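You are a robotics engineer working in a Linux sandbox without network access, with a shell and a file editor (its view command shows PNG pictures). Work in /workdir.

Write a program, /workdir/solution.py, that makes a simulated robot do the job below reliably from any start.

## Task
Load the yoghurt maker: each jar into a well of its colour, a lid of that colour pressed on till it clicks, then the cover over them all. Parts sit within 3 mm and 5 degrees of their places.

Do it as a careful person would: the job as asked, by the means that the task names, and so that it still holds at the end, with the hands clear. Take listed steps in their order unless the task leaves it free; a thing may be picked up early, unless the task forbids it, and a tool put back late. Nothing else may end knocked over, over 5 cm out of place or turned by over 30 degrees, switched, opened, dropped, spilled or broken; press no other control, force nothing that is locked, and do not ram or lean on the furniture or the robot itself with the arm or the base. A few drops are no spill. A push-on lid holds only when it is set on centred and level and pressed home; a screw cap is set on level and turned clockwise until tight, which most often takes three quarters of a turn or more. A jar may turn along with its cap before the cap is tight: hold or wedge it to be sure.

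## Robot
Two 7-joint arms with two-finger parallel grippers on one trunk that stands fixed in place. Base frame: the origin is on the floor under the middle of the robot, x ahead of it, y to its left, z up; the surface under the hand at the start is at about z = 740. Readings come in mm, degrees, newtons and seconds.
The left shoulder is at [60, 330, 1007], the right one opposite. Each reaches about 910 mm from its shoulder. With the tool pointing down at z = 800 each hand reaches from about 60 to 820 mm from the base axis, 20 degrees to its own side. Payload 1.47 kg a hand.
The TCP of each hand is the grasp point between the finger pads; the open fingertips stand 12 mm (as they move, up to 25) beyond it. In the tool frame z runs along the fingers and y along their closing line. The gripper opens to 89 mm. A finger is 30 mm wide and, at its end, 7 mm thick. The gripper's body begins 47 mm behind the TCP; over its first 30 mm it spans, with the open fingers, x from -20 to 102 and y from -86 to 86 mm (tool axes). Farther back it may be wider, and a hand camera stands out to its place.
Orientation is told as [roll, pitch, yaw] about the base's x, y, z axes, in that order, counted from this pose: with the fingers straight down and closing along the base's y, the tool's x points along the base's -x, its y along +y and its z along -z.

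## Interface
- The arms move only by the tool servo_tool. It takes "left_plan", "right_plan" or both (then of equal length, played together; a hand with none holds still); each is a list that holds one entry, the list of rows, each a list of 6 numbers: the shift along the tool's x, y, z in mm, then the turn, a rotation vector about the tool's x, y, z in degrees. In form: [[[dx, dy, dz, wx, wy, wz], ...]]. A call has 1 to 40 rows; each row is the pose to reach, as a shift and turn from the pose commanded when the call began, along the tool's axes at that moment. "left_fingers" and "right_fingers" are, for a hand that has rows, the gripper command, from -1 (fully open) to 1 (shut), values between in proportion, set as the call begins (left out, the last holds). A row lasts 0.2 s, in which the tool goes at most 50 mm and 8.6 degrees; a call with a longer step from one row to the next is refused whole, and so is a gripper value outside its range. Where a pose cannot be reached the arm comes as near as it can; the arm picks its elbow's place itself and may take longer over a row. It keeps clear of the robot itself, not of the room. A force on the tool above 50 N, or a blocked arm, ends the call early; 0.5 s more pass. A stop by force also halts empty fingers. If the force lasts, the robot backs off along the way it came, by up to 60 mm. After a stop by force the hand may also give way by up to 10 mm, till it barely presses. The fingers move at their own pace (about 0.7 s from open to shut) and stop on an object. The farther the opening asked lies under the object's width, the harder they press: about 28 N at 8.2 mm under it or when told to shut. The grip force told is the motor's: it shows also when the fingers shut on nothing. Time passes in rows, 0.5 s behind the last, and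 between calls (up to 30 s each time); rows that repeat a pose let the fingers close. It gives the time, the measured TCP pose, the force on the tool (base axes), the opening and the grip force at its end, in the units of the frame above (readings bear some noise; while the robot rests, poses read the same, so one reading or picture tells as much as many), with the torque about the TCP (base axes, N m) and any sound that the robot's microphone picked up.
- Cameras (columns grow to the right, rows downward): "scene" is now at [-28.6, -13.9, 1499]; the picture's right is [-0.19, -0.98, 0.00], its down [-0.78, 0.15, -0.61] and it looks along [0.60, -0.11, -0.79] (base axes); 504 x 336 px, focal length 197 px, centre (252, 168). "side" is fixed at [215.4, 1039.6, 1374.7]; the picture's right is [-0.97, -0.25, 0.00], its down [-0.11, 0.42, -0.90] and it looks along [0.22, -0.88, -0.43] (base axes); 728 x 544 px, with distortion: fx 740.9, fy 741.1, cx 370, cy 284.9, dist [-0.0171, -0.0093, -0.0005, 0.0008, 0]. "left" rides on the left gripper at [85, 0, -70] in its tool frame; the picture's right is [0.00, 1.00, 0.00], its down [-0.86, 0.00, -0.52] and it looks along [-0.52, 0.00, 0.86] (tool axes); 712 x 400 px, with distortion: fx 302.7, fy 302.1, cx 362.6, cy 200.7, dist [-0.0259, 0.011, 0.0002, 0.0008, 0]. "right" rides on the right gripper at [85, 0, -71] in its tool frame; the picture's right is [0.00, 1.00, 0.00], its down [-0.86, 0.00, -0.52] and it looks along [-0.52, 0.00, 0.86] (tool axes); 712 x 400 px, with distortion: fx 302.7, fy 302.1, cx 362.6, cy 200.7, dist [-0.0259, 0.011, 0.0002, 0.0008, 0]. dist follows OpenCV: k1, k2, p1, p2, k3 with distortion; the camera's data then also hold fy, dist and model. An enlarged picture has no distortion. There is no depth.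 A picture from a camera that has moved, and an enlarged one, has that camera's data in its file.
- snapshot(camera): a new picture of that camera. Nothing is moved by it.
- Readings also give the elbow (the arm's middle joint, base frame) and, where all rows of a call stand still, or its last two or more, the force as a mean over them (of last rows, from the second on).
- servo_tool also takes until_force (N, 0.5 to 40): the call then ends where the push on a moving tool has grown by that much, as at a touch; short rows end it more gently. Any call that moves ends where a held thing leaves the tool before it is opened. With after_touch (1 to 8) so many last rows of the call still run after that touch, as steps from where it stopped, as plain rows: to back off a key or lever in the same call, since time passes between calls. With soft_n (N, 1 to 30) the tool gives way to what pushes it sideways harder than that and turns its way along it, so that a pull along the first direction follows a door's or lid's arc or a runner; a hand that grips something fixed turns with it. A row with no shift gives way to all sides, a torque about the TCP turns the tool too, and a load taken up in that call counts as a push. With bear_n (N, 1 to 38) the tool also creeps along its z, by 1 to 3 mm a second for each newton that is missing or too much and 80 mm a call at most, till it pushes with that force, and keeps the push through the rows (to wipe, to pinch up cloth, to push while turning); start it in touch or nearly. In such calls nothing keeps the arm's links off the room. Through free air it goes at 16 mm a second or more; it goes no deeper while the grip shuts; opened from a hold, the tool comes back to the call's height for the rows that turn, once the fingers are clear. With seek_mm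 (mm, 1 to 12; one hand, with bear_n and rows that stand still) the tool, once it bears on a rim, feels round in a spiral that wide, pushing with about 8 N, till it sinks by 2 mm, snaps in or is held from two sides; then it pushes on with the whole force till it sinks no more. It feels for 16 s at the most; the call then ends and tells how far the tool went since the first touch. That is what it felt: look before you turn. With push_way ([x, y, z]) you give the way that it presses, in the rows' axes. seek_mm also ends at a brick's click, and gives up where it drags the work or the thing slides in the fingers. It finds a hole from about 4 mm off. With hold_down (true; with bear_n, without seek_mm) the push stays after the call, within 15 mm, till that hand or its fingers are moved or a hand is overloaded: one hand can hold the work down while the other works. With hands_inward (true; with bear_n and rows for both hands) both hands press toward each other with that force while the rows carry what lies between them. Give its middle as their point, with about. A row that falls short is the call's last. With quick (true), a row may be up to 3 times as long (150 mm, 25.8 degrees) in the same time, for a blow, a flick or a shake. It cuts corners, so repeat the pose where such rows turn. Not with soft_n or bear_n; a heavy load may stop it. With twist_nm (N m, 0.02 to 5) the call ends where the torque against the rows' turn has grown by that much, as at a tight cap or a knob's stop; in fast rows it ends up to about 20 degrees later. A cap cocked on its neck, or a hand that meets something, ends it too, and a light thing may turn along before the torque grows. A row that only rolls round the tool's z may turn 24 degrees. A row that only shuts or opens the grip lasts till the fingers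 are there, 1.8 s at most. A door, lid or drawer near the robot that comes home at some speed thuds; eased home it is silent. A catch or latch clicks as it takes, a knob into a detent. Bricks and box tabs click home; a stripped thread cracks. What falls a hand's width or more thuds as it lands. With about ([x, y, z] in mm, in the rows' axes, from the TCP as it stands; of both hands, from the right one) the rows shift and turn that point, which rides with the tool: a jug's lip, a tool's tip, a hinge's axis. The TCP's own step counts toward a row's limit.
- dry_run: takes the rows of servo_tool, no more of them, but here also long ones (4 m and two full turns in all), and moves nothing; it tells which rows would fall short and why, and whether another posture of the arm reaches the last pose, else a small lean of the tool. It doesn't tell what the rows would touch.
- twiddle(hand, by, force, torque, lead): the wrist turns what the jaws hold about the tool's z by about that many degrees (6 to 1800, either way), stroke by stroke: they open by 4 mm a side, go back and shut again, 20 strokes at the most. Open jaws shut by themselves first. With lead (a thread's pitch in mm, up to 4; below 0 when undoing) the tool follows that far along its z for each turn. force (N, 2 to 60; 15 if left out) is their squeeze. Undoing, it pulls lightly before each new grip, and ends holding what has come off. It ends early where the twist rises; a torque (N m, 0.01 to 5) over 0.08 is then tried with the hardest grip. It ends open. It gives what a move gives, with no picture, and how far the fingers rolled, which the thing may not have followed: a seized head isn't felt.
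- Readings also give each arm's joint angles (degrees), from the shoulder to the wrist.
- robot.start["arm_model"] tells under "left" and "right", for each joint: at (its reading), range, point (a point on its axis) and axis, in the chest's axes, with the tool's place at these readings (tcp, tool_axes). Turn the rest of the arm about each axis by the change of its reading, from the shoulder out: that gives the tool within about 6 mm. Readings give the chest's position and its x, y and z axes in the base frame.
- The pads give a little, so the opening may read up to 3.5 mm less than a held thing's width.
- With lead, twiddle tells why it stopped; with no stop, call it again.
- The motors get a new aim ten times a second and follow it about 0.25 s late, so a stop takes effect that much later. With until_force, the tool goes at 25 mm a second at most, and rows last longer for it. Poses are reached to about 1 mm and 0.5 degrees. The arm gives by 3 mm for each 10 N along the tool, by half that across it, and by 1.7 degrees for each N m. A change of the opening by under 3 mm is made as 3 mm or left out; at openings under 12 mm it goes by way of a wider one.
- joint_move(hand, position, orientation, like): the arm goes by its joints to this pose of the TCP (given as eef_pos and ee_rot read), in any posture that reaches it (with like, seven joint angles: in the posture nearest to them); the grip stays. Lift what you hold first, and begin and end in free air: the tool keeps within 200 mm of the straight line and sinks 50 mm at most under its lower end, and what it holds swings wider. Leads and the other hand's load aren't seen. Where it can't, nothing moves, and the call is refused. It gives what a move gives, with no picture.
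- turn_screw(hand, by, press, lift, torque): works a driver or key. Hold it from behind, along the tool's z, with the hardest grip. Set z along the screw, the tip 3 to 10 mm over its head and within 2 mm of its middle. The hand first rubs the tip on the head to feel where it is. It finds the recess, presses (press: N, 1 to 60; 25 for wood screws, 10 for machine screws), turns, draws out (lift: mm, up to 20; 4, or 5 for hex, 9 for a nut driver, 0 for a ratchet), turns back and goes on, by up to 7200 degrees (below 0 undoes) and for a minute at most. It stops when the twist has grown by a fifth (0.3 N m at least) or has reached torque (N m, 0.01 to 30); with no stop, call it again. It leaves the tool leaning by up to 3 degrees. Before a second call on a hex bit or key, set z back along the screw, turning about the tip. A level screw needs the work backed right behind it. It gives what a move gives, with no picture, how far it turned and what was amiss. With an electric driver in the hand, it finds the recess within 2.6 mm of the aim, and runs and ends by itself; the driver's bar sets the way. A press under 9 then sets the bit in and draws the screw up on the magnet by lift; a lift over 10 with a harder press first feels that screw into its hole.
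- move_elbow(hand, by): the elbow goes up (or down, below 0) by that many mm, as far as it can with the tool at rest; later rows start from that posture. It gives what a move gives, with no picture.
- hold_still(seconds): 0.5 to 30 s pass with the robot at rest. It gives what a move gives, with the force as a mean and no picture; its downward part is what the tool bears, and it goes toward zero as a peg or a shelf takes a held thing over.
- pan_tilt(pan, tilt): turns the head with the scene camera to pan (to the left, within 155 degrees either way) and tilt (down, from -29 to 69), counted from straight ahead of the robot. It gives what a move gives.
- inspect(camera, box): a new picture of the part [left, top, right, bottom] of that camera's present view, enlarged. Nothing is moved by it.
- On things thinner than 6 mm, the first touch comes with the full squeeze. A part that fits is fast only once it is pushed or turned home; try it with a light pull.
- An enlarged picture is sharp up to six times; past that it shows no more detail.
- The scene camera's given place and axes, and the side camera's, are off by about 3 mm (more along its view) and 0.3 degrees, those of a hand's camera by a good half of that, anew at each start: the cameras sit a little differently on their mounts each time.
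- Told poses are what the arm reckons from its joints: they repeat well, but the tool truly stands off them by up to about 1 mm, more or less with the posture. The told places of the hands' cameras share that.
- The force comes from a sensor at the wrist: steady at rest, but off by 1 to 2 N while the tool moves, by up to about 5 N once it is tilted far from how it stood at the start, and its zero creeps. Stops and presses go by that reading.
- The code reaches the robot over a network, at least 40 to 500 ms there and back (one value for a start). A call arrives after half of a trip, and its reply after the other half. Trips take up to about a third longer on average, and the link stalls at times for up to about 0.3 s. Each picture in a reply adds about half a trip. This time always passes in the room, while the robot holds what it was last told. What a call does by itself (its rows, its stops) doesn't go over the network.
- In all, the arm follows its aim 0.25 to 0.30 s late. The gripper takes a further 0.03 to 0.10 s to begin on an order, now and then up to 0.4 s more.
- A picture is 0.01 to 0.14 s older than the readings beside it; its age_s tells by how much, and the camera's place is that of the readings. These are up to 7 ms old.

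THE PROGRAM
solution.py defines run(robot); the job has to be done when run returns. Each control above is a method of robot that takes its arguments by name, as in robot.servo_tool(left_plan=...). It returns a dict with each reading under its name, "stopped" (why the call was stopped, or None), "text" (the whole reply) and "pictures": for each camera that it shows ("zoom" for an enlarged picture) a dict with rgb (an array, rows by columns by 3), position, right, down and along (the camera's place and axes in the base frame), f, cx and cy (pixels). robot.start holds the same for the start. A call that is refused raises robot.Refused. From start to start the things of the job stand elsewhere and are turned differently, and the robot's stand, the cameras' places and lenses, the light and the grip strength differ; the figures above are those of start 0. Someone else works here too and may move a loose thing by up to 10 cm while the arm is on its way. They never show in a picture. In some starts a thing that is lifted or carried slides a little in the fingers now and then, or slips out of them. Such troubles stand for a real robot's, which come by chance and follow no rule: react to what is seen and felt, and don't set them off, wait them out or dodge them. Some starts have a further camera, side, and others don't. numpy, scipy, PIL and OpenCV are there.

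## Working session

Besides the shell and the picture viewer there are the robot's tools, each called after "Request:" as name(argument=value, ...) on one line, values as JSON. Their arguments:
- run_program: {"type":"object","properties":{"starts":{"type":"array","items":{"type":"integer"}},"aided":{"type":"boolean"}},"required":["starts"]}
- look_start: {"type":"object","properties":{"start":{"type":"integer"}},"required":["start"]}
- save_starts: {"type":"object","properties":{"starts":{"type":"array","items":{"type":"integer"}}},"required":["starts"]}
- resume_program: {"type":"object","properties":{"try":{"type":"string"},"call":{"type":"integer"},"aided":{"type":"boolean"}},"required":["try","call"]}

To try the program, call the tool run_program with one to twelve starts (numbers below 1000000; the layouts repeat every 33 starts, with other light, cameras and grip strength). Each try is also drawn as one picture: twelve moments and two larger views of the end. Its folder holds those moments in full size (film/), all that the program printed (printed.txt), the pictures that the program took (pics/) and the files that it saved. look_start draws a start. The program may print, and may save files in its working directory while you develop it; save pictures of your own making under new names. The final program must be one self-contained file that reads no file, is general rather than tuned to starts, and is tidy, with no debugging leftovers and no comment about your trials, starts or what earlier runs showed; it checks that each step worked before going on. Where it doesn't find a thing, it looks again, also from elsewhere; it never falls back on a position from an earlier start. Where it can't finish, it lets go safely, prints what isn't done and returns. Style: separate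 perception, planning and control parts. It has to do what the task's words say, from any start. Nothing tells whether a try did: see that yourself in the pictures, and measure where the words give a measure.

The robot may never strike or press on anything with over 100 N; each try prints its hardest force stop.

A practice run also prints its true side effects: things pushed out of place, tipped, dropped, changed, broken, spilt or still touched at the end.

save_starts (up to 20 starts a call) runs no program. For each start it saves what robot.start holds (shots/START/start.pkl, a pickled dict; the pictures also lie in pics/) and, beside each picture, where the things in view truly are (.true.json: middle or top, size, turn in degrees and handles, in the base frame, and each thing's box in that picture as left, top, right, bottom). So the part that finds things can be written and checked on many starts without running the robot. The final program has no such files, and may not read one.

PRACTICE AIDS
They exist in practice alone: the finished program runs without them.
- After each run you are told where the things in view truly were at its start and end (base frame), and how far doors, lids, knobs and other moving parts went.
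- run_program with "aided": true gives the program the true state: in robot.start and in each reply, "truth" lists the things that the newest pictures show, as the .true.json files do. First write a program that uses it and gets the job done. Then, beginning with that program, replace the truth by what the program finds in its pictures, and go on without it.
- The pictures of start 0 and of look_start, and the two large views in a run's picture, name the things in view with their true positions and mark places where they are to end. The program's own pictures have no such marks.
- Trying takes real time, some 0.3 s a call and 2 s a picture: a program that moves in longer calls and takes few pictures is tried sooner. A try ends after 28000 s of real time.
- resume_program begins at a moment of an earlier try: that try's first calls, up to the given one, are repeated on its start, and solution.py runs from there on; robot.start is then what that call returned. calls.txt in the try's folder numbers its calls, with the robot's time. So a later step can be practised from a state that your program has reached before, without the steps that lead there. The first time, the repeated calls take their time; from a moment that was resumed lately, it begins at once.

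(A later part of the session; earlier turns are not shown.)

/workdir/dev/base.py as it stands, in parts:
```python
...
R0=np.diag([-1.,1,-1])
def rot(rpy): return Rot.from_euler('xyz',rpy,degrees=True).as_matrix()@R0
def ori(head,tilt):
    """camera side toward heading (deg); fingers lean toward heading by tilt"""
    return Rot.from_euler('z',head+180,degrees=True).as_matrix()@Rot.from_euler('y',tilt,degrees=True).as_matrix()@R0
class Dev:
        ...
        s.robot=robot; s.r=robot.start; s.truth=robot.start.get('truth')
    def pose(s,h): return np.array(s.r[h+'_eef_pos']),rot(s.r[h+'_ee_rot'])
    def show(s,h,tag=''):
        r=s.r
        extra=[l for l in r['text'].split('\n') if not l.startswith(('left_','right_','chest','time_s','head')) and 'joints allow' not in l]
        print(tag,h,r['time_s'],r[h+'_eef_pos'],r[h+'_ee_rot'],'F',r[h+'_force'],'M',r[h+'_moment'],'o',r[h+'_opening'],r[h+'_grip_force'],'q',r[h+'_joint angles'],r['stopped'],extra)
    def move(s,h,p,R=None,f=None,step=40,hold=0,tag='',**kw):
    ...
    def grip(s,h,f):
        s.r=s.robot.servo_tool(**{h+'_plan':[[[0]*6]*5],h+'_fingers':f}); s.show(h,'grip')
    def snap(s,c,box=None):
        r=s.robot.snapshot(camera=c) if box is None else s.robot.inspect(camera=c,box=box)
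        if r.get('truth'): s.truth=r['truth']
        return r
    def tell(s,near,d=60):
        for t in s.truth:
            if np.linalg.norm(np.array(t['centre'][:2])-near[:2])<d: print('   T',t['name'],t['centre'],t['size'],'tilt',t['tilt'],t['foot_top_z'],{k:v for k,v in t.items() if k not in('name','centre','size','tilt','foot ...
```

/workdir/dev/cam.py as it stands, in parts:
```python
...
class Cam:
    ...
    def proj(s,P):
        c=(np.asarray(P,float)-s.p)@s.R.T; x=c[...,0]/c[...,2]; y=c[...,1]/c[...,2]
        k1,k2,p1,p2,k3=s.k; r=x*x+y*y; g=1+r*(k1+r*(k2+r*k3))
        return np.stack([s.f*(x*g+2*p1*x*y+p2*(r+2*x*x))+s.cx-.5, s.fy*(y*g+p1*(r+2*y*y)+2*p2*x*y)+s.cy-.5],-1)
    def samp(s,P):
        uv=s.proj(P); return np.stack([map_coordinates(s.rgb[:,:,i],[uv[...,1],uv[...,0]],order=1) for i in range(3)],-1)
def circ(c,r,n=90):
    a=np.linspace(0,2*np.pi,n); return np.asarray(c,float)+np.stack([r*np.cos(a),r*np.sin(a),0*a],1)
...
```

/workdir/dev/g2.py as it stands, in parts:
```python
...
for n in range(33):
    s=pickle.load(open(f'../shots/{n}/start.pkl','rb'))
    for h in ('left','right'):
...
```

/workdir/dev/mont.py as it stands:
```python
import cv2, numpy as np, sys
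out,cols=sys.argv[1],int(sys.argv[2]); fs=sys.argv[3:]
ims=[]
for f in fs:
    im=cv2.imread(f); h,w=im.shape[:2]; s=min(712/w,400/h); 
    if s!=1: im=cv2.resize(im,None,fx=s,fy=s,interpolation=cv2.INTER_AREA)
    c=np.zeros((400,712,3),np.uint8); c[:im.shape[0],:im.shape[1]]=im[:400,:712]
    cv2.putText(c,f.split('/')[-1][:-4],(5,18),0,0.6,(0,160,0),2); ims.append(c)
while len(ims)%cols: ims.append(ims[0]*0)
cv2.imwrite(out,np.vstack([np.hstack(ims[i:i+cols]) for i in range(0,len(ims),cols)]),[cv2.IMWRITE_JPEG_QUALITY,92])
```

View /workdir/dev/t.jpg

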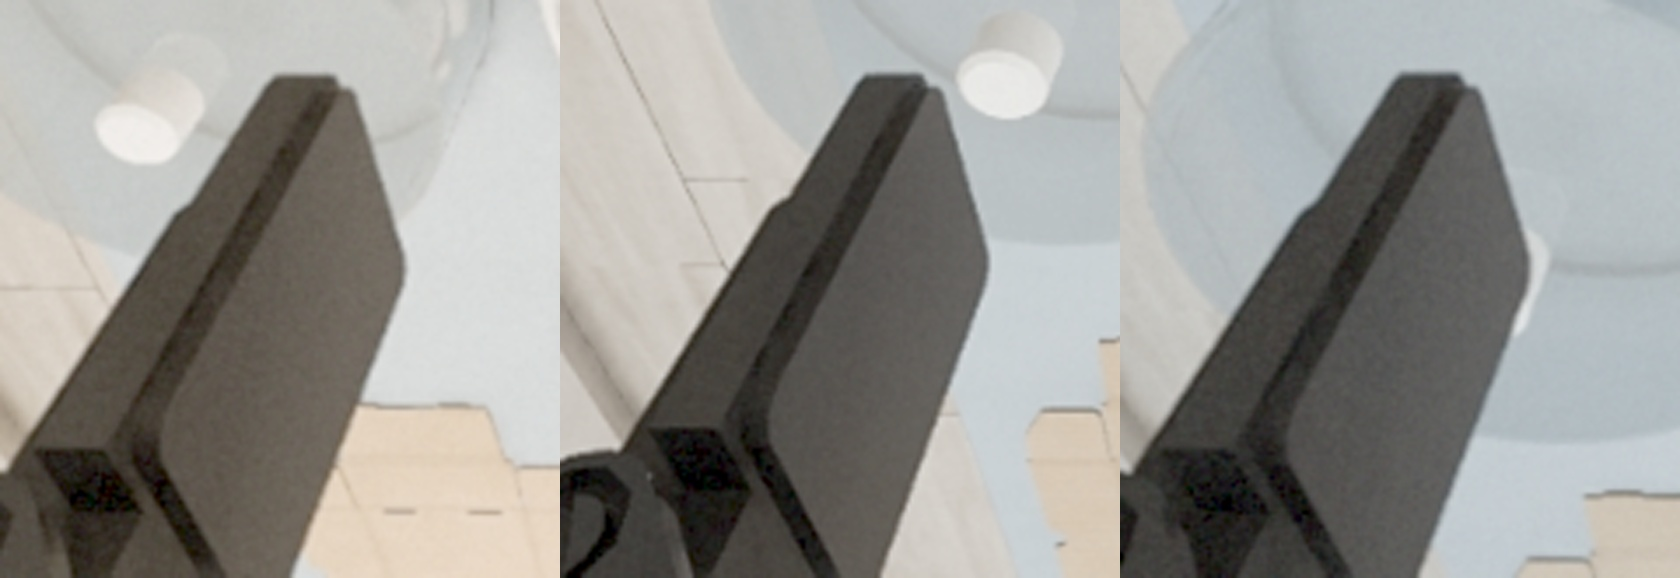

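```bash
cd /workdir/dev; cat > g3.py <<'E'
from cam import *
from base import rot
from scipy.spatial.transform import Rotation as Rot
from scipy.ndimage import gaussian_filter1d
import pickle
np.set_printoptions(precision=2,suppress=True,linewidth=170)
def lines(m):
    # (start,end,outward dir) for the finger on +y
    z1,z2,x3,y4,y5=m
    return [([16,47.7,z1],[16,50.5,z1],[0,0,1]),([-11,44.4,z2],[11,44.4,z2],[0,-1,0]),([x3,44.4,7],[x3,44.4,-20],[0,-1,0]),([16,y4,9],[16,y4,-2],[0,1,0]),([16,y5,-8],[16,y5,-20],[0,1,0])]
def pts(m):
    P=[];T=[];O=[];I=[]
    for sg in (1,-1):
        for i,(a,b,o) in enumerate(lines(m)):
            a,b,o=[np.array(v,float)*[1,sg,1] for v in (a,b,o)]
            for t in np.linspace(0,1,8 if i==0 else 16): P.append(a+(b-a)*t);T.append((b-a)/np.linalg.norm(b-a));O.append(o);I.append(i)
    return map(np.array,(P,T,O,I))
def setp(c,x):
    c.p=c.p0+x[:3]; c.R=c.R0@Rot.from_rotvec(x[3:6],degrees=True).as_matrix()
def edges(c,m,reach):
    P,T,O,I=pts(m); u=c.proj(P); t=c.proj(P+T*.1)-u; t/=np.linalg.norm(t,axis=1)[:,None]; n=t[:,::-1]*[1,-1]
    n*=np.sign(((c.proj(P+O*.1)-u)*n).sum(1))[:,None]
    s=np.arange(-reach,reach+.01,.25); q=u[:,None]+n[:,None]*s[None,:,None]
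    g=map_coordinates(c.g,[q[...,1],q[...,0]],order=1); d=gaussian_filter1d(g,3,axis=1,order=1,mode='nearest')
    j=d[:,1:-1].argmax(1)+1; k=np.arange(len(j)); a,b,e=d[k,j-1],d[k,j],d[k,j+1]
    off=s[j]+.25*np.clip(.5*(a-e)/(a-2*b+e-1e-9),-1,1)
    return u+n*off[:,None],n,b>3
cs=[]
for n in range(33):
    s=pickle.load(open(f'../shots/{n}/start.pkl','rb'))
    for h in ('left','right'):
        c=Cam(f'../shots/{n}/pics/000_{h}'); R=rot(s[h+'_ee_rot']); c.Rt=R; c.pt=np.array(s[h+'_eef_pos'])
        c.p0=R.T@(c.p-c.pt); c.R0=c.R@R; c.g=c.rgb.mean(2); c.x=np.zeros(6); c.h=h; c.n=n; cs.append(c)
m=np.array([12,10.6,-15,51.4,52.3])
SR=.25
for it,reach in enumerate((14,8,4,3,3,3)):
    for c in cs:
        setp(c,c.x); c.e=edges(c,m,reach); P=next(pts(m))
        def f(x):
            setp(c,x); return np.r_[((c.proj(P)-c.e[0])*c.e[1]).sum(1)[c.e[2]],x[3:]/SR*.5]
        r=least_squares(f,c.x,loss='soft_l1',f_scale=.3); c.x=r.x; setp(c,c.x); c.rms=np.median(abs(r.fun))
    def g(v):
        P=next(pts([v[0],10.6,v[1],v[2],v[3]])); return np.concatenate([((c.proj(P)-c.e[0])*c.e[1]).sum(1)[c.e[2]] for c in cs])
    def gg(v):
        P=next(pts([v[0],10.6,v[1],v[2],v[3]])); o=[]
        for c in cs:
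            setp(c,c.x+np.r_[v[4],0,v[5],0,0,0]); o.append(((c.proj(P)-c.e[0])*c.e[1]).sum(1)[c.e[2]])
        return np.r_[np.concatenate(o),(v[1]+15)*300]
    r=least_squares(gg,np.r_[m[[0,2,3,4]],0,0],loss='soft_l1',f_scale=.3); m[[0,2,3,4]]=r.x[:4]
    for c in cs: c.x+=np.r_[r.x[4],0,r.x[5],0,0,0]
    print(m,np.median([c.rms for c in cs]))
for h in ('left','right'):
    X=np.array([np.r_[c.x,c.p0+c.x[:3]] for c in cs if c.h==h]); print(h,'mean',X.mean(0),'sd',X.std(0))
    print(X[:3])
pickle.dump({(c.n,c.h):c.x for c in cs},open('fcal.pkl','wb'))
E
time python3 g3.py
```

```text
[  8.77  10.6  -15.    50.86  51.68] 0.3487819289107136
[  8.72  10.6  -15.    50.84  51.66] 0.1249327566978767
[  8.71  10.6  -15.    50.83  51.65] 0.11546822916002422
[  8.7   10.6  -15.    50.83  51.65] 0.11617900320248778
[  8.7   10.6  -15.    50.83  51.65] 0.1177714004060714
[  8.7   10.6  -15.    50.83  51.65] 0.11769441311459852
left mean [ -1.    -0.09  -1.61   0.21  -0.2    0.12  84.07  -0.11 -71.39] sd [0.96 0.7  1.24 0.22 0.29 0.17 0.76 0.47 1.21]
[[ -3.28   1.17  -1.     0.42   0.27   0.21  82.52   0.69 -70.8 ]
 [ -0.85   0.06  -0.98   0.27   0.1    0.07  83.67  -0.22 -70.53]
 [  0.    -0.04   0.27   0.41  -0.46   0.15  84.4    0.13 -69.83]]
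right mean [ -0.91   0.49   1.78  -0.    -0.19  -0.02  84.14   0.54 -70.51] sd [0.9  0.66 1.96 0.22 0.24 0.21 0.79 0.48 1.89]
[[ -0.33   0.9    3.88   0.17  -0.12   0.13  84.07   0.7  -68.12]
 [ -2.42  -0.61   5.84  -0.13   0.14   0.06  82.78   0.39 -66.66]
 [ -0.38   0.68   0.35   0.1   -0.49  -0.07  84.99   0.98 -71.4 ]]
real	0m5.550s
user	0m5.743s
sys	0m0.506s
```

```bash
cd /workdir/dev; cat > g4.py <<'E'
from cam import *
from base import rot
import pickle
np.set_printoptions(precision=2,suppress=True,linewidth=170)
def truth(n):
    th={}
    for c in ('scene','left','right','side'):
        for t in json.load(open(f'../shots/{n}/pics/000_{c}.true.json'))['things']: th[(t['name'],tuple(t['centre']))]=t
    return list(th.values())
COL={'blueberry':'blue','maple':'yellow','strawberry':'red'}
if __name__=='__main__':
    from collections import defaultdict
    S=defaultdict(list)
    prof=defaultdict(list)
    for n in range(33):
        T=truth(n); M=np.array([t for t in T if t['name']=='yoghurt maker'][0]['centre'],float)
        for h in ('left','right'):
            c=Cam(f'../shots/{n}/pics/000_{h}')
            def get(P):
                uv=c.proj(P)
                if (uv<5).any() or (uv[...,0]>706).any() or (uv[...,1]>395).any(): return None
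                v=np.median(c.samp(P),0)
                return None if v.max()<60 else v
            tab=get(np.array([[M[0]-135,M[1]+y,740] for y in np.linspace(-130,130,40)]))
            if tab is None: continue
            def ch(v): l=np.log(v+8); return np.array([l[0]-l[1],l[2]-l[1],np.log(v.max()+8)])
            S['table_abs'].append(ch(tab))
            w=get(circ([M[0],M[1],778],20,12))
            if w is not None: S['white'].append(ch(w)-ch(tab))
            for t in T:
                p=np.array(t['centre'],float); k=t['name'].split()[0]
                if t['name'].endswith('lid'):
                    v=get(circ([p[0],p[1],755],14,12))
                    if v is not None: S['lid '+k].append(ch(v)-ch(tab))
                elif t['name'].endswith('jar'):
                    d=c.p[:2]-p[:2]; a=np.arctan2(d[1],d[0])+np.linspace(-.8,.8,15)
                    v=get(np.stack([p[0]+26*np.cos(a),p[1]+26*np.sin(a),0*a+764],1))
                    if v is not None and np.linalg.norm(d)>150: S['label '+k].append(ch(v)-ch(tab))
                    v=get(circ([p[0],p[1],790],10,12))
                    if v is not None: S['yog '+k].append(ch(v)-ch(tab))
    for k in sorted(S): v=np.array(S[k]); print(f'{k:18s}',len(v),*[np.percentile(v[:,i],[1,10,50,90,99]) for i in range(3)])
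E
python3 g4.py
```

```text
label blueberry    96 [-1.13 -0.89 -0.62 -0.18  0.09] [-0.05  0.25  0.45  0.51  0.54] [-0.83 -0.7  -0.49 -0.33 -0.07]
label maple        137 [0.17 0.28 0.32 0.36 0.4 ] [-2.69 -2.45 -1.73 -0.96 -0.27] [-0.51 -0.34 -0.17 -0.06  0.09]
label strawberry   86 [0.35 0.52 1.41 1.62 1.7 ] [-1.16 -0.94 -0.36 -0.08  0.02] [-0.73 -0.61 -0.4  -0.23 -0.03]
lid blue           86 [-0.41 -0.34 -0.18 -0.08 -0.06] [0.11 0.15 0.23 0.32 0.36] [0.01 0.07 0.13 0.2  0.23]
lid red            102 [0.4  0.46 0.56 0.74 0.91] [-0.19 -0.14 -0.1  -0.07 -0.05] [0.08 0.15 0.23 0.32 0.35]
lid yellow         131 [0.09 0.13 0.18 0.22 0.26] [-0.56 -0.43 -0.27 -0.17 -0.14] [0.09 0.15 0.23 0.29 0.38]
table_abs          53 [-0.08 -0.07 -0.05 -0.01  0.01] [-0.04 -0.02  0.01  0.05  0.07] [5.03 5.09 5.18 5.34 5.45]
white              51 [0.03 0.03 0.05 0.06 0.07] [-0.05 -0.04 -0.03 -0.01  0.01] [-0.04  0.13  0.2   0.25  0.31]
yog blueberry      91 [0.04 0.05 0.07 0.09 0.1 ] [-0.03 -0.01  0.02  0.04  0.06] [0.02 0.13 0.2  0.27 0.35]
yog maple          129 [0.02 0.06 0.07 0.09 0.12] [-0.13 -0.09 -0.07 -0.04  0.  ] [-0.78  0.15  0.25  0.32  0.4 ]
yog strawberry     82 [0.04 0.06 0.09 0.12 0.13] [-0.05 -0.05 -0.02 -0.    0.02] [0.08 0.15 0.24 0.32 0.4 ]
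```

```bash
cd /workdir/dev; cat > g5.py <<'E'
from cam import *
from base import rot
from scipy.spatial.transform import Rotation as Rot
from scipy.ndimage import gaussian_filter1d
import pickle,re
from g4 import truth
np.set_printoptions(precision=2,suppress=True,linewidth=170)
W={'red':np.array([1,-1,0.]),'yellow':np.array([.5,.5,-1]),'blue':np.array([-1,0,1.]),'lum':np.ones(3)/3}
def find(c,P,T,I,w,reach,thr=3):
    u=c.proj(P); t=c.proj(P+T*.1)-u; t/=np.linalg.norm(t,axis=1)[:,None]; n=t[:,::-1]*[1,-1]
    n*=np.sign(((c.proj(P+I*.1)-u)*n).sum(1))[:,None]
    s=np.arange(-reach,reach+.01,.25); q=u[:,None]+n[:,None]*s[None,:,None]
    g=map_coordinates(c.rgb@w,[q[...,1],q[...,0]],order=1); d=gaussian_filter1d(g,3,axis=1,order=1,mode='nearest')*4
    j=d[:,1:-1].argmax(1)+1; k=np.arange(len(j)); a,b,e=d[k,j-1],d[k,j],d[k,j+1]
    off=s[j]+.25*np.clip(.5*(a-e)/(a-2*b+e-1e-9),-1,1)
    ok=(b>thr)&(u>6).all(1)&(u[:,0]<705)&(u[:,1]<393)&(b>=a)&(b>=e)
    ok&=map_coordinates(c.mn,[u[:,1],u[:,0]],order=0)>55
    return u+n*off[:,None],n,ok
def arc(c,p,r,z,face,lim=.25,n=48):
    a=np.arange(n)*2*np.pi/n; N=np.stack([np.cos(a),np.sin(a),0*a],1); P=np.array([p[0],p[1],z])+r*N
    v=c.p-P; v[:,2]=0; v/=np.linalg.norm(v,axis=1)[:,None]
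    return N[(N*v).sum(1)*face>lim]
def load(path):
    c=Cam(path); c.mn=cv2.erode(c.rgb.max(2),np.ones((9,9))); c.p0=c.p.copy(); c.R0=c.R.copy(); return c
def setp(c,x):
    c.p=c.p0+c.R0.T@x[:3]; c.R=Rot.from_rotvec(x[3:6],degrees=True).as_matrix()@c.R0
if __name__=='__main__':
    G=dict(lr=28,lrt=27.5,lz=14.6,ri=27.2,ro=32,rf=38,rc=76,jr=26,j0=11,j1=35)
    keys=list(G)
    RC=['blue','yellow','red','yellow','blue','red','yellow']
    views=[('005_start0',f) for f in ('008_right','010_right','014_left','016_left','019_left','021_left','031_right','034_right','043_left','046_left','048_left','053_left')]+[('004_start0',f) for f in ('000_left','000_right','004_right','008_right','010_right','014_right')]
    cs=[load(f'../runs/{r}/pics/{f}') for r,f in views]
    for c,(r,f) in zip(cs,views): c.h=0 if 'left' in f else 1; c.f_=f; c.r_=r
    T=truth(0); COL={'blueberry':'blue','maple':'yellow','strawberry':'red'}
    T=[t for t in T if 'cover' not in t['name']]
    obj0=np.array([t['centre'][:2] for t in T],float)
    x0=np.r_[np.zeros(12),[G[k] for k in keys],obj0.ravel(),177.7,np.zeros(3*len(cs))]
    def unpack(x):
        g=dict(zip(keys,x[12:12+len(keys)])); o=x[12+len(keys):12+len(keys)+obj0.size].reshape(-1,2); yaw=x[12+len(keys)+obj0.size]; d=x[-3*len(cs):].reshape(-1,3)
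        for c,e in zip(cs,d): setp(c,x[6*c.h:6*c.h+6]); c.p=c.p+e
        return g,o,yaw,d
    def circles(t,p,g,yaw):
        k=t['name'].split()[0]
        if t['name'].endswith('lid'): return [(p,g['lr'],740,1,-1,0,k),(p,g['lrt'],740+g['lz'],-1,-1,0,k)]
        if t['name'].endswith('jar'): return [(p,g['jr'],740+g['j0'],1,0,1,COL[k]),(p,g['jr'],740+g['j1'],1,0,-1,COL[k])]
        out=[]
        for i in range(7):
            a=np.radians(yaw+i*360/7); q=p+g['rc']*np.array([np.cos(a),np.sin(a)])
            out+=[(q,g['ro'],790,-1,-1,0,RC[i]),(q,g['ro'],740+g['rf'],1,-1,0,RC[i]),(q,g['ri'],790,1,1,0,RC[i]),(q,g['ri'],740+g['rf'],-1,1,0,RC[i])]
        return out
    x=x0.copy()
    for reach in (10,6,3,2.5):
        g,o,yaw,d=unpack(x); obs=[]
        for ci,c in enumerate(cs):
            for ti,t in enumerate(T):
                late=c.r_=='005_start0' and int(c.f_[:3])>25
                if late and t['centre'][:2]==[429,230]: continue
                if late and int(c.f_[:3])>50 and t['centre'][:2]==[403,147]: continue
                if (np.r_[o[ti],760]-c.p)@c.R[2]<40: continue
                if t['name'].endswith('jar') and np.linalg.norm(o[ti]-c.p[:2])<.45*(c.p[2]-760): continue
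                for k,(p,r,z,face,ir,iz,col) in enumerate(circles(t,o[ti],g,yaw)):
                    N=arc(c,p,r,z,face,n=24 if 'maker' in t['name'] else 48)
                    if not len(N): continue
                    P=np.r_[p,z]+r*N; e,n,ok=find(c,P,np.cross([0,0,1],N),N*ir+[0,0,iz],W[col],min(reach,max(2.5,.02*reach*3000/np.linalg.norm(P[0]-c.p)*1.5)))
                    if ok.sum()>3: obs.append((ci,ti,k,N[ok],e[ok],n[ok]))
        def f(x):
            g,o,yaw,d=unpack(x); C=[circles(t,o[i],g,yaw) for i,t in enumerate(T)]; out=[]
            for ci,c in enumerate(cs):
                ob=[b for b in obs if b[0]==ci]
                P=np.vstack([np.r_[C[ti][k][0],C[ti][k][2]]+C[ti][k][1]*N for _,ti,k,N,e,n in ob])
                out.append(((c.proj(P)-np.vstack([b[4] for b in ob]))*np.vstack([b[5] for b in ob])).sum(1))
            return np.r_[np.concatenate(out),(o-obj0).ravel()*.5,d.ravel()*.5]
        r=least_squares(f,x,loss='cauchy',f_scale=.4,max_nfev=12); x=r.x
        g,o,yaw,d=unpack(x); print({k:round(float(v),2) for k,v in g.items()},np.median(abs(r.fun)),len(r.fun))
    print(x[:12],yaw); print((o-obj0).T); print(d.T)
    s=pickle.load(open('../shots/0/start.pkl','rb'))
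    for c in cs:
        if c.f_.startswith('000'):
            h=c.f_[4:]; setp(c,x[6*c.h:6*c.h+6]); R=rot(s[h+'_ee_rot']); print(h,R.T@(c.p-s[h+'_eef_pos']),Rot.from_matrix((c.R0@R).T@(c.R@R)).as_rotvec(degrees=True))
    pickle.dump(x[:12],open('ba0.pkl','wb'))
E
time python3 g5.py
```

```text
{'lr': 27.5, 'lrt': 27.55, 'lz': 14.76, 'ri': 27.23, 'ro': 31.16, 'rf': 38.49, 'rc': 75.51, 'jr': 24.26, 'j0': 10.55, 'j1': 36.56} 0.29064072761476023 5318
{'lr': 27.42, 'lrt': 27.91, 'lz': 14.47, 'ri': 27.19, 'ro': 31.02, 'rf': 39.37, 'rc': 75.33, 'jr': 24.58, 'j0': 14.25, 'j1': 39.16} 0.21372654113695544 5860
{'lr': 27.43, 'lrt': 28.06, 'lz': 14.34, 'ri': 27.21, 'ro': 31.03, 'rf': 39.62, 'rc': 75.38, 'jr': 25.3, 'j0': 16.93, 'j1': 40.99} 0.20800327082991588 6201
{'lr': 27.52, 'lrt': 28.11, 'lz': 14.24, 'ri': 27.24, 'ro': 31.05, 'rf': 39.53, 'rc': 75.43, 'jr': 25.92, 'j0': 18.17, 'j1': 41.82} 0.20223980055891577 6226
[ 0.47  2.89 -1.61  0.11  0.04  0.01  0.52 -1.59  1.51  0.09 -0.02  0.  ] 177.62910048571487
[[ 1.17  0.8   0.62  0.31  0.49  1.59  1.6   0.25  0.57 -0.08 -0.88 -0.22 -0.11  0.02 -0.32]
 [-1.19  0.35  0.35  0.33  0.14  1.29  0.07  0.09  0.79 -2.34 -0.59  0.77 -2.55 -0.49 -1.88]]
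[[-0.53 -0.19  1.69 -0.21 -0.07  0.16 -0.34 -0.34 -0.49  0.25  0.09 -0.15  0.16 -1.24 -0.21  0.09 -0.66 -0.18]
 [-1.45 -1.18  0.29  0.05  0.16  0.44 -0.08 -0.02 -0.   -0.28 -0.41  0.03  2.19 -0.18  0.32  0.17 -0.08 -1.46]
 [ 0.14 -0.83  1.38  0.31 -0.23 -0.48 -0.27 -0.23 -0.06 -0.16 -0.38  0.38  1.13  0.43 -0.18 -0.34 -0.83  0.25]]
left [ 84.16  -0.01 -72.68] [-0.04  0.11 -0.02]
right [ 84.97   0.32 -69.89] [0.02 0.09 0.02]
real	0m26.594s
user	0m34.356s
sys	0m0.175s
```

```bash
cd /workdir; python3 - <<'E'
s=open('dev/base.py').read()
s=s.replace("r['stopped'],extra)","[e[:110] for e in extra])")
s+='''    def fine(s,h,p,R=None,**kw):
        s.move(h,p,R,**kw)
        for i in range(2):
            p0,R0_=s.pose(h)
            if np.linalg.norm(p0-p)<.4: break
            s.move(h,p,R,tag='fine')
'''
open('dev/base.py','w').write(s)
E
cat dev/base.py - > solution.py <<'E'
def run(robot):
    D=Dev(robot)
    D.move('left',[420,330,1060],ori(-90,0))
    D.move('left',[429,230,900],ori(0,0))
    D.move('right',[400,-300,1060],ori(-90+180,0))
    D.move('right',[400,-300,1060],ori(0,0))
    D.fine('left',[429,230,830],ori(0,0))
    D.fine('left',[429,230,795],ori(0,0),step=10)
    D.grip('left',1)
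    D.move('left',[429,230,900],ori(0,0),hold=3); D.snap('left')
    D.move('left',[429,60,960],ori(0,0),hold=3)
    D.move('right',[429,-200,1050],ori(-90,0))
    D.move('right',[429,-130,980],ori(-90,-59)); D.snap('right'); D.snap('right',[260,100,470,250])
    D.move('left',[429,60,960],ori(90,0),hold=3); D.snap('right'); D.snap('right',[220,0,500,250])
    a=np.radians(177.6+5*360/7); w=np.array([580+76*np.cos(a),-152+76*np.sin(a)])
    D.move('right',[400,-400,1050],ori(-90,0))
    D.move('left',[*w,900],ori(-15,0),hold=3); D.snap('left')
    D.fine('left',[*w,853],ori(-15,0)); D.snap('left')
    D.move('left',[*w,825],ori(-15,0),step=2,until_force=4); D.snap('left'); D.tell(w)
    D.grip('left',-.55)
    D.move('left',[*w,900],ori(-15,0),hold=3); D.snap('left'); D.tell(w)
    D.move('left',[402,16,900],ori(0,0),f=-.7)
    D.fine('left',[402,16,790],ori(0,0))
    D.fine('left',[402,16,763.5],ori(0,0),step=10)
    D.grip('left',1); D.snap('left')
    D.move('left',[402,16,900],ori(0,0))
    D.move('left',[429,60,1000],ori(90,0),hold=3)
    D.move('right',[429,-100,950],ori(-90,-80)); D.snap('right'); D.snap('right',[220,80,500,280])
    D.move('right',[400,-400,1050],ori(-90,0))
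    D.move('left',[*w,900],ori(-15,0),hold=3); D.snap('left')
    D.fine('left',[*w,875],ori(-15,0)); D.snap('left')
    D.move('left',[*w,845],ori(-15,0),step=1,until_force=3); D.snap('left'); D.tell(w)
    for i in range(9):
        D.r=robot.servo_tool(left_plan=[[[0,0,.7,0,0,0],[0,0,1.4,0,0,0],[0,0,1.4,0,0,0],[0,0,1.4,0,0,0]]]); D.show('left','push')
        if 'click' in D.r['text'] or D.r['left_force'][2]>36: break
    print(D.r['text'])
    D.snap('left'); D.tell(w)
    D.grip('left',-.6)
    D.move('left',[*w,930],ori(-15,0),hold=3); D.snap('left'); D.tell(w)
    D.move('left',[400,330,1060],ori(0,0))
    c=np.array([584,-417])
    D.move('right',[*c,950],ori(0,0),f=-.2); D.snap('right')
    D.fine('right',[*c,890],ori(0,0)); D.snap('right')
    D.move('right',[*c,835],ori(0,0),step=3,until_force=3)
    p=D.pose('right')[0]
    D.fine('right',[*c,p[2]+5],ori(0,0)); D.snap('right')
    D.grip('right',1); D.snap('right')
    D.move('right',[*c,975],ori(0,0),hold=3); D.snap('right'); D.tell(c)
    m=np.array([580,-152])
    D.move('right',[*m,975],ori(0,0),hold=3); D.snap('right'); D.tell(m)
    D.fine('right',[*m,895],ori(0,0),step=10); D.snap('right'); D.tell(m)
    D.move('right',[*m,865],ori(0,0),step=2,until_force=5); D.snap('right'); D.tell(m)
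    D.grip('right',-1)
    D.move('right',[*m,975],ori(0,0),hold=3); D.snap('right'); D.tell(m)
    D.move('right',[440,-400,1000],ori(0,0))
    D.move('left',[560,130,950],ori(90,0))
    D.move('left',[580,60,860],ori(90,-50)); D.snap('left')
E
```

```text
(no output)
```

Request:
run_program(starts=[0], aided=true)

```text
start 0: the program ran to its end; ended at 142 s after 96 calls; force stops 0; side effects: none; picture: runs/006_start0/film.png
truly, at the start (base frame, mm): yoghurt maker middle [580.0, -152.0, 765.0], turned -92.0 degrees; blueberry yoghurt jar middle [576.0, 103.0, 772.0], turned -176.0 degrees; maple yoghurt jar middle [581.0, 24.0, 772.0], turned -68.0 degrees; strawberry yoghurt jar middle [429.0, 230.0, 772.0], turned 46.0 degrees; maple yoghurt jar middle [486.0, 18.0, 772.0], turned -95.0 degrees; blueberry yoghurt jar middle [682.0, 220.0, 772.0], turned -104.0 degrees; strawberry yoghurt jar middle [683.0, 25.0, 772.0], turned -53.0 degrees; maple yoghurt jar middle [492.0, 103.0, 772.0], turned -107.0 degrees; yoghurt maker cover middle [584.0, -417.0, 796.0], turned -85.0 degrees; blue jar lid middle [591.0, 191.0, 747.0], turned -133.0 degrees; yellow jar lid middle [400.0, -309.0, 747.0], turned 141.0 degrees; red jar lid middle [369.0, -70.0, 747.0], turned -16.0 degrees; yellow jar lid middle [403.0, 147.0, 747.0], turned -177.0 degrees; blue jar lid middle [407.0, -490.0, 747.0], turned 114.0 degrees; red jar lid middle [402.0, 16.0, 747.0], turned 5.0 degrees; yellow jar lid middle [401.0, -221.0, 747.0], turned 171.0 degrees
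truly, at the end (base frame, mm): yoghurt maker middle [580.0, -152.0, 765.0], turned -92.0 degrees; blueberry yoghurt jar middle [576.0, 103.0, 772.0], turned -176.0 degrees; maple yoghurt jar middle [581.0, 24.0, 772.0], turned -68.0 degrees; strawberry yoghurt jar middle [601.0, -80.0, 810.0], turned 32.0 degrees; maple yoghurt jar middle [486.0, 18.0, 772.0], turned -95.0 degrees; blueberry yoghurt jar middle [682.0, 220.0, 772.0], turned -104.0 degrees; strawberry yoghurt jar middle [683.0, 25.0, 772.0], turned -53.0 degrees; maple yoghurt jar middle [492.0, 103.0, 772.0], turned -107.0 degrees; yoghurt maker cover middle [580.0, -152.0, 826.0], turned -85.0 degrees; blue jar lid middle [591.0, 191.0, 747.0], turned -133.0 degrees; yellow jar lid middle [400.0, -309.0, 747.0], turned 141.0 degrees; red jar lid middle [369.0, -70.0, 747.0], turned -16.0 degrees; yellow jar lid middle [403.0, 147.0, 747.0], turned -177.0 degrees; blue jar lid middle [407.0, -490.0, 747.0], turned 114.0 degrees; red jar lid middle [601.0, -80.0, 839.0], turned -9.0 degrees; yellow jar lid middle [401.0, -221.0, 747.0], turned 171.0 degrees
119.7 [583.7, -417.8, 853.8] [-0.3, 0.1, -180.0] F [-0.1, -0.2, -0.2] M [-0.1, 0.11, -0.02] o 31.6 27.8 q [-4.9, 19.2, -5.1, 111.8, 2.7, 49.1, -11.5] []
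 right 121.8 [584.7, -416.7, 975.1] [0.0, -0.3, -180.0] F [0.3, 0.1, -3.2] M [-0.02, 0.06, 0.01] o 31.6 28.0 q [-4.4, 11.8, -5.4, 101.0, 1.1, 67.6, -10.2] []
   T yoghurt maker cover [585.0, -417.0, 917.0] [230.0, 230.0, 112.0] tilt 1 [860.0, 974.0] {}
 right 124.5 [580.0, -151.9, 975.2] [-0.3, 0.2, 179.9] F [0.2, 0.1, -3.2] M [-0.02, 0.05, 0.01] o 31.6 27.5 q [13.5, 14.9, 6.1, 96.9, -1.5, 68.0, 20.0] []
   T yoghurt maker [580.0, -152.0, 765.0] [236.0, 236.0, 50.0] tilt 0 [740.0, 790.0] {}
   T yoghurt maker cover [581.0, -152.0, 917.0] [230.0, 230.0, 112.0] tilt 0 [861.0, 974.0] {}
 right 127.2 [580.1, -152.1, 895.2] [0.2, 0.0, 179.9] F [0.4, 0.1, -3.0] M [-0.01, 0.07, 0.01] o 31.6 27.7 q [13.7, 19.2, 5.8, 104.4, -2.5, 56.5, 20.7] []
   T yoghurt maker [580.0, -152.0, 765.0] [236.0, 236.0, 50.0] tilt 0 [740.0, 790.0] {}
   T yoghurt maker cover [581.0, -153.0, 837.0] [230.0, 230.0, 112.0] tilt 1 [780.0, 895.0] {}
 right 129.8 [580.1, -152.9, 884.1] [-0.3, 0.1, 179.9] F [0.1, -0.1, -1.0] M [-0.27, 0.0, -0.06] o 31.6 28.0 q [13.5, 19.8, 5.9, 105.5, -2.2, 54.6, 20.3] ['stopped in row 9 (right hand): the force on the tool changed by as much as was asked; the commanded pose now l']
   T yoghurt maker [580.0, -152.0, 765.0] [236.0, 236.0, 50.0] tilt 0 [740.0, 790.0] {}
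   T yoghurt maker cover [581.0, -152.0, 826.0] [230.0, 230.0, 112.0] tilt 0 [770.0, 882.0] {}
grip right 131.9 [579.4, -152.6, 883.7] [0.2, 0.1, 179.9] F [0.4, 0.0, -0.2] M [-0.01, 0.06, 0.0] o 88.8 0.1 q [13.8, 19.9, 5.8, 105.5, -2.7, 54.8, 20.8] []
 right 133.7 [580.7, -151.5, 975.4] [0.1, -0.1, -179.6] F [0.3, 0.3, -0.1] M [-0.05, 0.06, 0.0] o 88.8 0.1 q [13.5, 15.4, 6.1, 96.2, -1.8, 68.7, 19.7] []
   T yoghurt maker [580.0, -152.0, 765.0] [236.0, 236.0, 50.0] tilt 0 [740.0, 790.0] {}
   T yoghurt maker cover [580.0, -152.0, 826.0] [230.0, 230.0, 112.0] tilt 0 [770.0, 882.0] {}
 right 136.0 [438.6, -399.9, 999.4] [-0.1, 0.1, -180.0] F [-0.1, 0.0, -0.3] M [-0.01, 0.01, -0.01] o 88.8 0.0 q [-1.2, -17.7, -8.4, 129.4, -2.6, 68.1, -8.2] []
 left 139.3 [560.2, 129.7, 949.8] [-0.1, -0.1, -90.0] F [-0.3, -0.1, 0.1] M [0.0, -0.03, 0.01] o 70.8 0.1 q [-14.2, 17.7, 40.7, 102.1, -12.6, 64.8, 120.5] []
 left 141.7 [580.2, 60.8, 859.7] [0.2, -49.7, -90.0] F [0.1, 0.1, 0.6] M [0.06, 0.07, -0.01] o 70.8 0.1 q [-38.3, 44.5, 60.5, 114.6, 22.1, 31.0, 81.5] []
```

```bash
cd /workdir/runs/006_start0; grep -v "^left_\|^right_\|^chest" printed.txt | sed -E 's/ q \[[^]]*\]//; s/, /,/g' | cut -c1-175 | sed -n '19,78p'; ls pics | grep png | tr '\n' ' '
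```

```text
 left 42.1 [600.0,-78.2,853.1] [0.2,-0.1,164.6] F [-0.1,-0.2,-0.7] M [0.03,-0.01,0.0] o 52.0 27.8 []
fine left 42.9 [599.8,-78.6,851.8] [-0.4,-0.2,165.1] F [-0.3,0.2,-1.6] M [-0.02,-0.05,-0.01] o 52.0 27.8 []
fine left 43.8 [599.6,-78.8,853.5] [0.1,0.3,165.1] F [0.0,0.1,-1.7] M [-0.02,0.01,0.0] o 52.0 27.8 []
 left 47.3 [600.3,-79.2,832.2] [0.2,0.3,165.1] F [-0.2,0.1,0.2] M [-0.09,0.05,0.0] o 52.0 27.5 ['stopped in row 14 (left hand): the force on the tool changed by as much as was
   T strawberry yoghurt jar [601.0,-79.0,810.0] [52.0,52.0,64.0] tilt 0 [778.0,842.0] {}
grip left 49.2 [600.3,-79.2,832.2] [0.2,0.3,165.1] F [-0.3,0.1,0.0] M [-0.02,-0.04,0.0] o 69.2 0.0 []
 left 50.8 [600.0,-78.7,900.4] [-0.1,-0.4,164.7] F [-0.1,0.0,-0.4] M [0.0,-0.01,0.0] o 69.2 0.1 []
   T strawberry yoghurt jar [601.0,-79.0,810.0] [52.0,52.0,64.0] tilt 0 [778.0,842.0] {}
 left 52.9 [401.6,15.4,898.8] [0.1,0.1,-179.8] F [-0.4,-0.1,-0.1] M [0.0,-0.05,0.0] o 75.2 0.1 []
 left 54.1 [402.1,16.4,790.7] [0.0,0.0,-179.9] F [-0.1,0.2,0.3] M [-0.03,-0.01,-0.01] o 75.2 0.1 []
fine left 54.9 [401.7,15.6,789.2] [0.0,0.1,-179.9] F [-0.1,0.2,0.0] M [-0.04,-0.01,0.0] o 75.2 0.1 []
fine left 55.7 [402.1,16.4,790.5] [0.1,0.1,-179.9] F [0.1,0.1,0.0] M [-0.02,0.02,-0.01] o 75.2 0.0 []
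 left 57.0 [401.9,16.2,763.2] [0.0,-0.1,179.7] F [-0.3,0.1,0.0] M [-0.01,-0.05,0.0] o 75.2 0.0 []
grip left 59.0 [401.9,16.1,763.4] [0.0,-0.1,179.7] F [0.0,-0.1,0.2] M [0.02,0.0,0.0] o 55.6 27.8 []
 left 60.8 [402.6,15.6,900.3] [-0.1,-0.2,-179.9] F [0.2,-0.2,0.0] M [0.04,0.02,0.01] o 55.6 28.1 []
 left 64.6 [428.5,59.4,1000.0] [0.2,-0.1,-90.3] F [0.0,0.1,0.0] M [-0.02,0.0,0.0] o 55.6 27.3 []
 right 67.7 [429.4,-99.8,950.0] [-0.9,-79.7,91.0] F [1.4,-2.0,0.3] M [0.02,0.04,0.2] o 88.8 0.0 []
 right 71.1 [399.3,-401.3,1048.9] [0.0,-0.3,89.8] F [0.2,-0.1,-0.2] M [0.01,0.04,0.0] o 88.8 0.0 []
 left 75.3 [600.0,-77.9,899.4] [-0.2,-0.1,165.2] F [0.1,0.0,-0.1] M [0.0,0.02,0.0] o 55.6 28.0 []
 left 77.0 [601.7,-78.3,876.2] [-0.1,0.0,165.2] F [-0.4,-0.2,-0.1] M [0.03,-0.06,0.0] o 55.6 27.5 []
fine left 78.6 [599.3,-79.1,873.2] [0.3,0.0,164.7] F [-0.2,0.2,0.1] M [-0.03,-0.02,0.0] o 55.6 27.9 []
fine left 79.4 [599.6,-77.9,875.0] [-0.2,-0.1,165.2] F [0.2,0.3,0.2] M [-0.04,0.04,0.0] o 55.6 28.1 []
 left 84.8 [599.7,-78.7,855.6] [-0.2,-0.1,165.2] F [-0.2,0.1,0.8] M [-0.01,-0.01,0.0] o 55.6 27.0 ['stopped in row 24 (left hand): the force on the tool changed by as much as 
   T strawberry yoghurt jar [600.0,-79.0,810.0] [52.0,52.0,64.0] tilt 0 [778.0,842.0] {}
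   T red jar lid [600.0,-79.0,840.0] [56.0,56.0,15.0] tilt 0 [832.0,848.0] {}
push left 86.3 [599.7,-78.8,855.5] [-0.2,-0.1,165.2] F [0.2,0.0,2.5] M [-0.02,0.05,0.01] o 55.6 27.9 []
push left 87.8 [600.0,-79.1,855.5] [-0.1,0.0,165.2] F [-0.4,0.3,5.1] M [0.0,0.03,0.0] o 55.6 28.2 []
push left 89.2 [600.2,-79.2,855.4] [-0.1,0.0,165.2] F [-1.4,1.1,6.5] M [0.05,0.06,0.0] o 55.6 27.7 []
push left 90.5 [600.1,-79.4,855.5] [-0.1,0.1,165.2] F [-0.6,0.9,7.6] M [0.01,0.02,0.0] o 55.6 27.7 []
push left 92.0 [600.3,-79.5,855.4] [-0.1,0.1,165.3] F [-1.3,1.8,10.2] M [0.04,0.06,0.0] o 55.6 27.1 []
push left 93.4 [600.4,-79.6,855.4] [-0.1,0.2,165.3] F [-1.8,2.0,11.4] M [0.05,0.01,0.0] o 55.6 27.6 []
push left 94.8 [600.5,-79.5,855.3] [0.0,0.3,165.2] F [-1.8,1.3,12.5] M [0.04,0.03,0.0] o 55.6 27.9 []
push left 96.2 [600.4,-79.4,854.4] [-0.1,0.2,165.3] F [-2.6,3.1,14.4] M [0.11,0.1,0.0] o 55.6 28.0 ['heard: snap']
push left 97.6 [600.5,-79.6,854.4] [-0.1,0.3,165.3] F [-3.4,3.4,15.6] M [0.12,0.05,0.01] o 55.6 27.5 []
time_s: 97.6
left joints allow a turn about the tool's z of: [220.0,-150.0]
head pan,tilt: [-10.8,52.4]
   T strawberry yoghurt jar [601.0,-80.0,810.0] [52.0,52.0,64.0] tilt 0 [778.0,842.0] {}
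   T red jar lid [601.0,-80.0,839.0] [56.0,56.0,15.0] tilt 0 [831.0,846.0] {}
grip left 99.9 [601.3,-79.7,854.2] [-0.1,0.3,165.3] F [-0.1,-0.2,0.3] M [0.02,-0.01,0.0] o 70.8 0.0 []
 left 101.5 [598.7,-78.2,918.8] [0.1,-0.4,164.7] F [-0.2,0.1,0.3] M [-0.02,-0.03,0.0] o 70.8 0.1 []
   T strawberry yoghurt jar [601.0,-80.0,810.0] [52.0,52.0,64.0] tilt 0 [778.0,842.0] {}
   T red jar lid [601.0,-80.0,839.0] [56.0,56.0,15.0] tilt 0 [831.0,846.0] {}
 left 104.8 [399.5,330.4,1058.9] [0.2,0.0,-179.8] F [-0.3,0.0,0.5] M [-0.01,-0.04,0.01] o 70.8 0.0 []
 right 108.2 [584.4,-417.0,950.0] [0.1,0.0,-180.0] F [0.4,0.0,-0.1] M [0.0,0.07,0.0] o 52.8 0.1 []
 right 109.5 [583.3,-417.2,889.5] [0.1,0.0,-180.0] F [0.4,0.0,-0.2] M [-0.02,0.07,0.01] o 52.8 0.1 []
fine right 110.2 [584.5,-416.1,890.7] [0.1,0.0,-180.0] F [0.4,0.2,-0.2] M [-0.05,0.06,0.01] o 52.8 0.0 []
fine right 111.0 [583.5,-417.4,889.7] [-0.4,0.1,-180.0] F [0.1,-0.1,-0.1] M [0.01,0.02,0.0] o 52.8 0.1 []
 right 115.0 [584.5,-417.6,849.5] [0.1,0.0,-180.0] F [0.3,0.0,0.3] M [-0.01,0.05,0.01] o 52.8 0.1 ['stopped in row 16 (right hand): the force on the tool changed by as much as
 right 115.8 [583.0,-416.6,853.9] [0.1,0.0,-180.0] F [0.3,0.1,-0.3] M [-0.01,0.06,0.01] o 52.8 0.0 []
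fine right 116.6 [584.4,-416.6,855.3] [0.1,0.0,-180.0] F [0.3,0.0,-0.3] M [-0.01,0.06,0.01] o 52.8 0.0 []
fine right 117.6 [583.9,-417.7,853.7] [-0.4,0.1,-180.0] F [0.4,0.1,-0.2] M [-0.03,0.07,0.0] o 52.8 0.0 []
grip right 119.7 [583.7,-417.8,853.8] [-0.3,0.1,-180.0] F [-0.1,-0.2,-0.2] M [-0.1,0.11,-0.02] o 31.6 27.8 []
 right 121.8 [584.7,-416.7,975.1] [0.0,-0.3,-180.0] F [0.3,0.1,-3.2] M [-0.02,0.06,0.01] o 31.6 28.0 []
   T yoghurt maker cover [585.0,-417.0,917.0] [230.0,230.0,112.0] tilt 1 [860.0,974.0] {}
 right 124.5 [580.0,-151.9,975.2] [-0.3,0.2,179.9] F [0.2,0.1,-3.2] M [-0.02,0.05,0.01] o 31.6 27.5 []
   T yoghurt maker [580.0,-152.0,765.0] [236.0,236.0,50.0] tilt 0 [740.0,790.0] {}
   T yoghurt maker cover [581.0,-152.0,917.0] [230.0,230.0,112.0] tilt 0 [861.0,974.0] {}
 right 127.2 [580.1,-152.1,895.2] [0.2,0.0,179.9] F [0.4,0.1,-3.0] M [-0.01,0.07,0.01] o 31.6 27.7 []
   T yoghurt maker [580.0,-152.0,765.0] [236.0,236.0,50.0] tilt 0 [740.0,790.0] {}
000_left.png 000_right.png 000_scene.png 000_side.png 016_left.png 022_right.png 023_zoom.png 025_right.png 026_zoom.png 030_left.png 035_left.png 038_left.png 041_left.png 050_left.png 055_right.png 056_zoom.png 060_left.png 065_left.png 068_left.png 080_left.png 084_left.png 088_right.png 092_right.png 098_right.png 100_right.png 103_right.png 105_right.png 107_right.png 110_right.png 113_right.png 118_left.png 
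```

```bash
cd /workdir/runs/006_start0/pics; python3 /workdir/dev/mont.py /workdir/dev/t.jpg 2 023_zoom.png 026_zoom.png 056_zoom.png 035_left.png 041_left.png 065_left.png 080_left.png 084_left.png;  python3 /workdir/dev/mont.py /workdir/dev/t2.jpg 2 092_right.png 100_right.png 105_right.png 107_right.png 113_right.png 118_left.png
```

```text
(no output)
```

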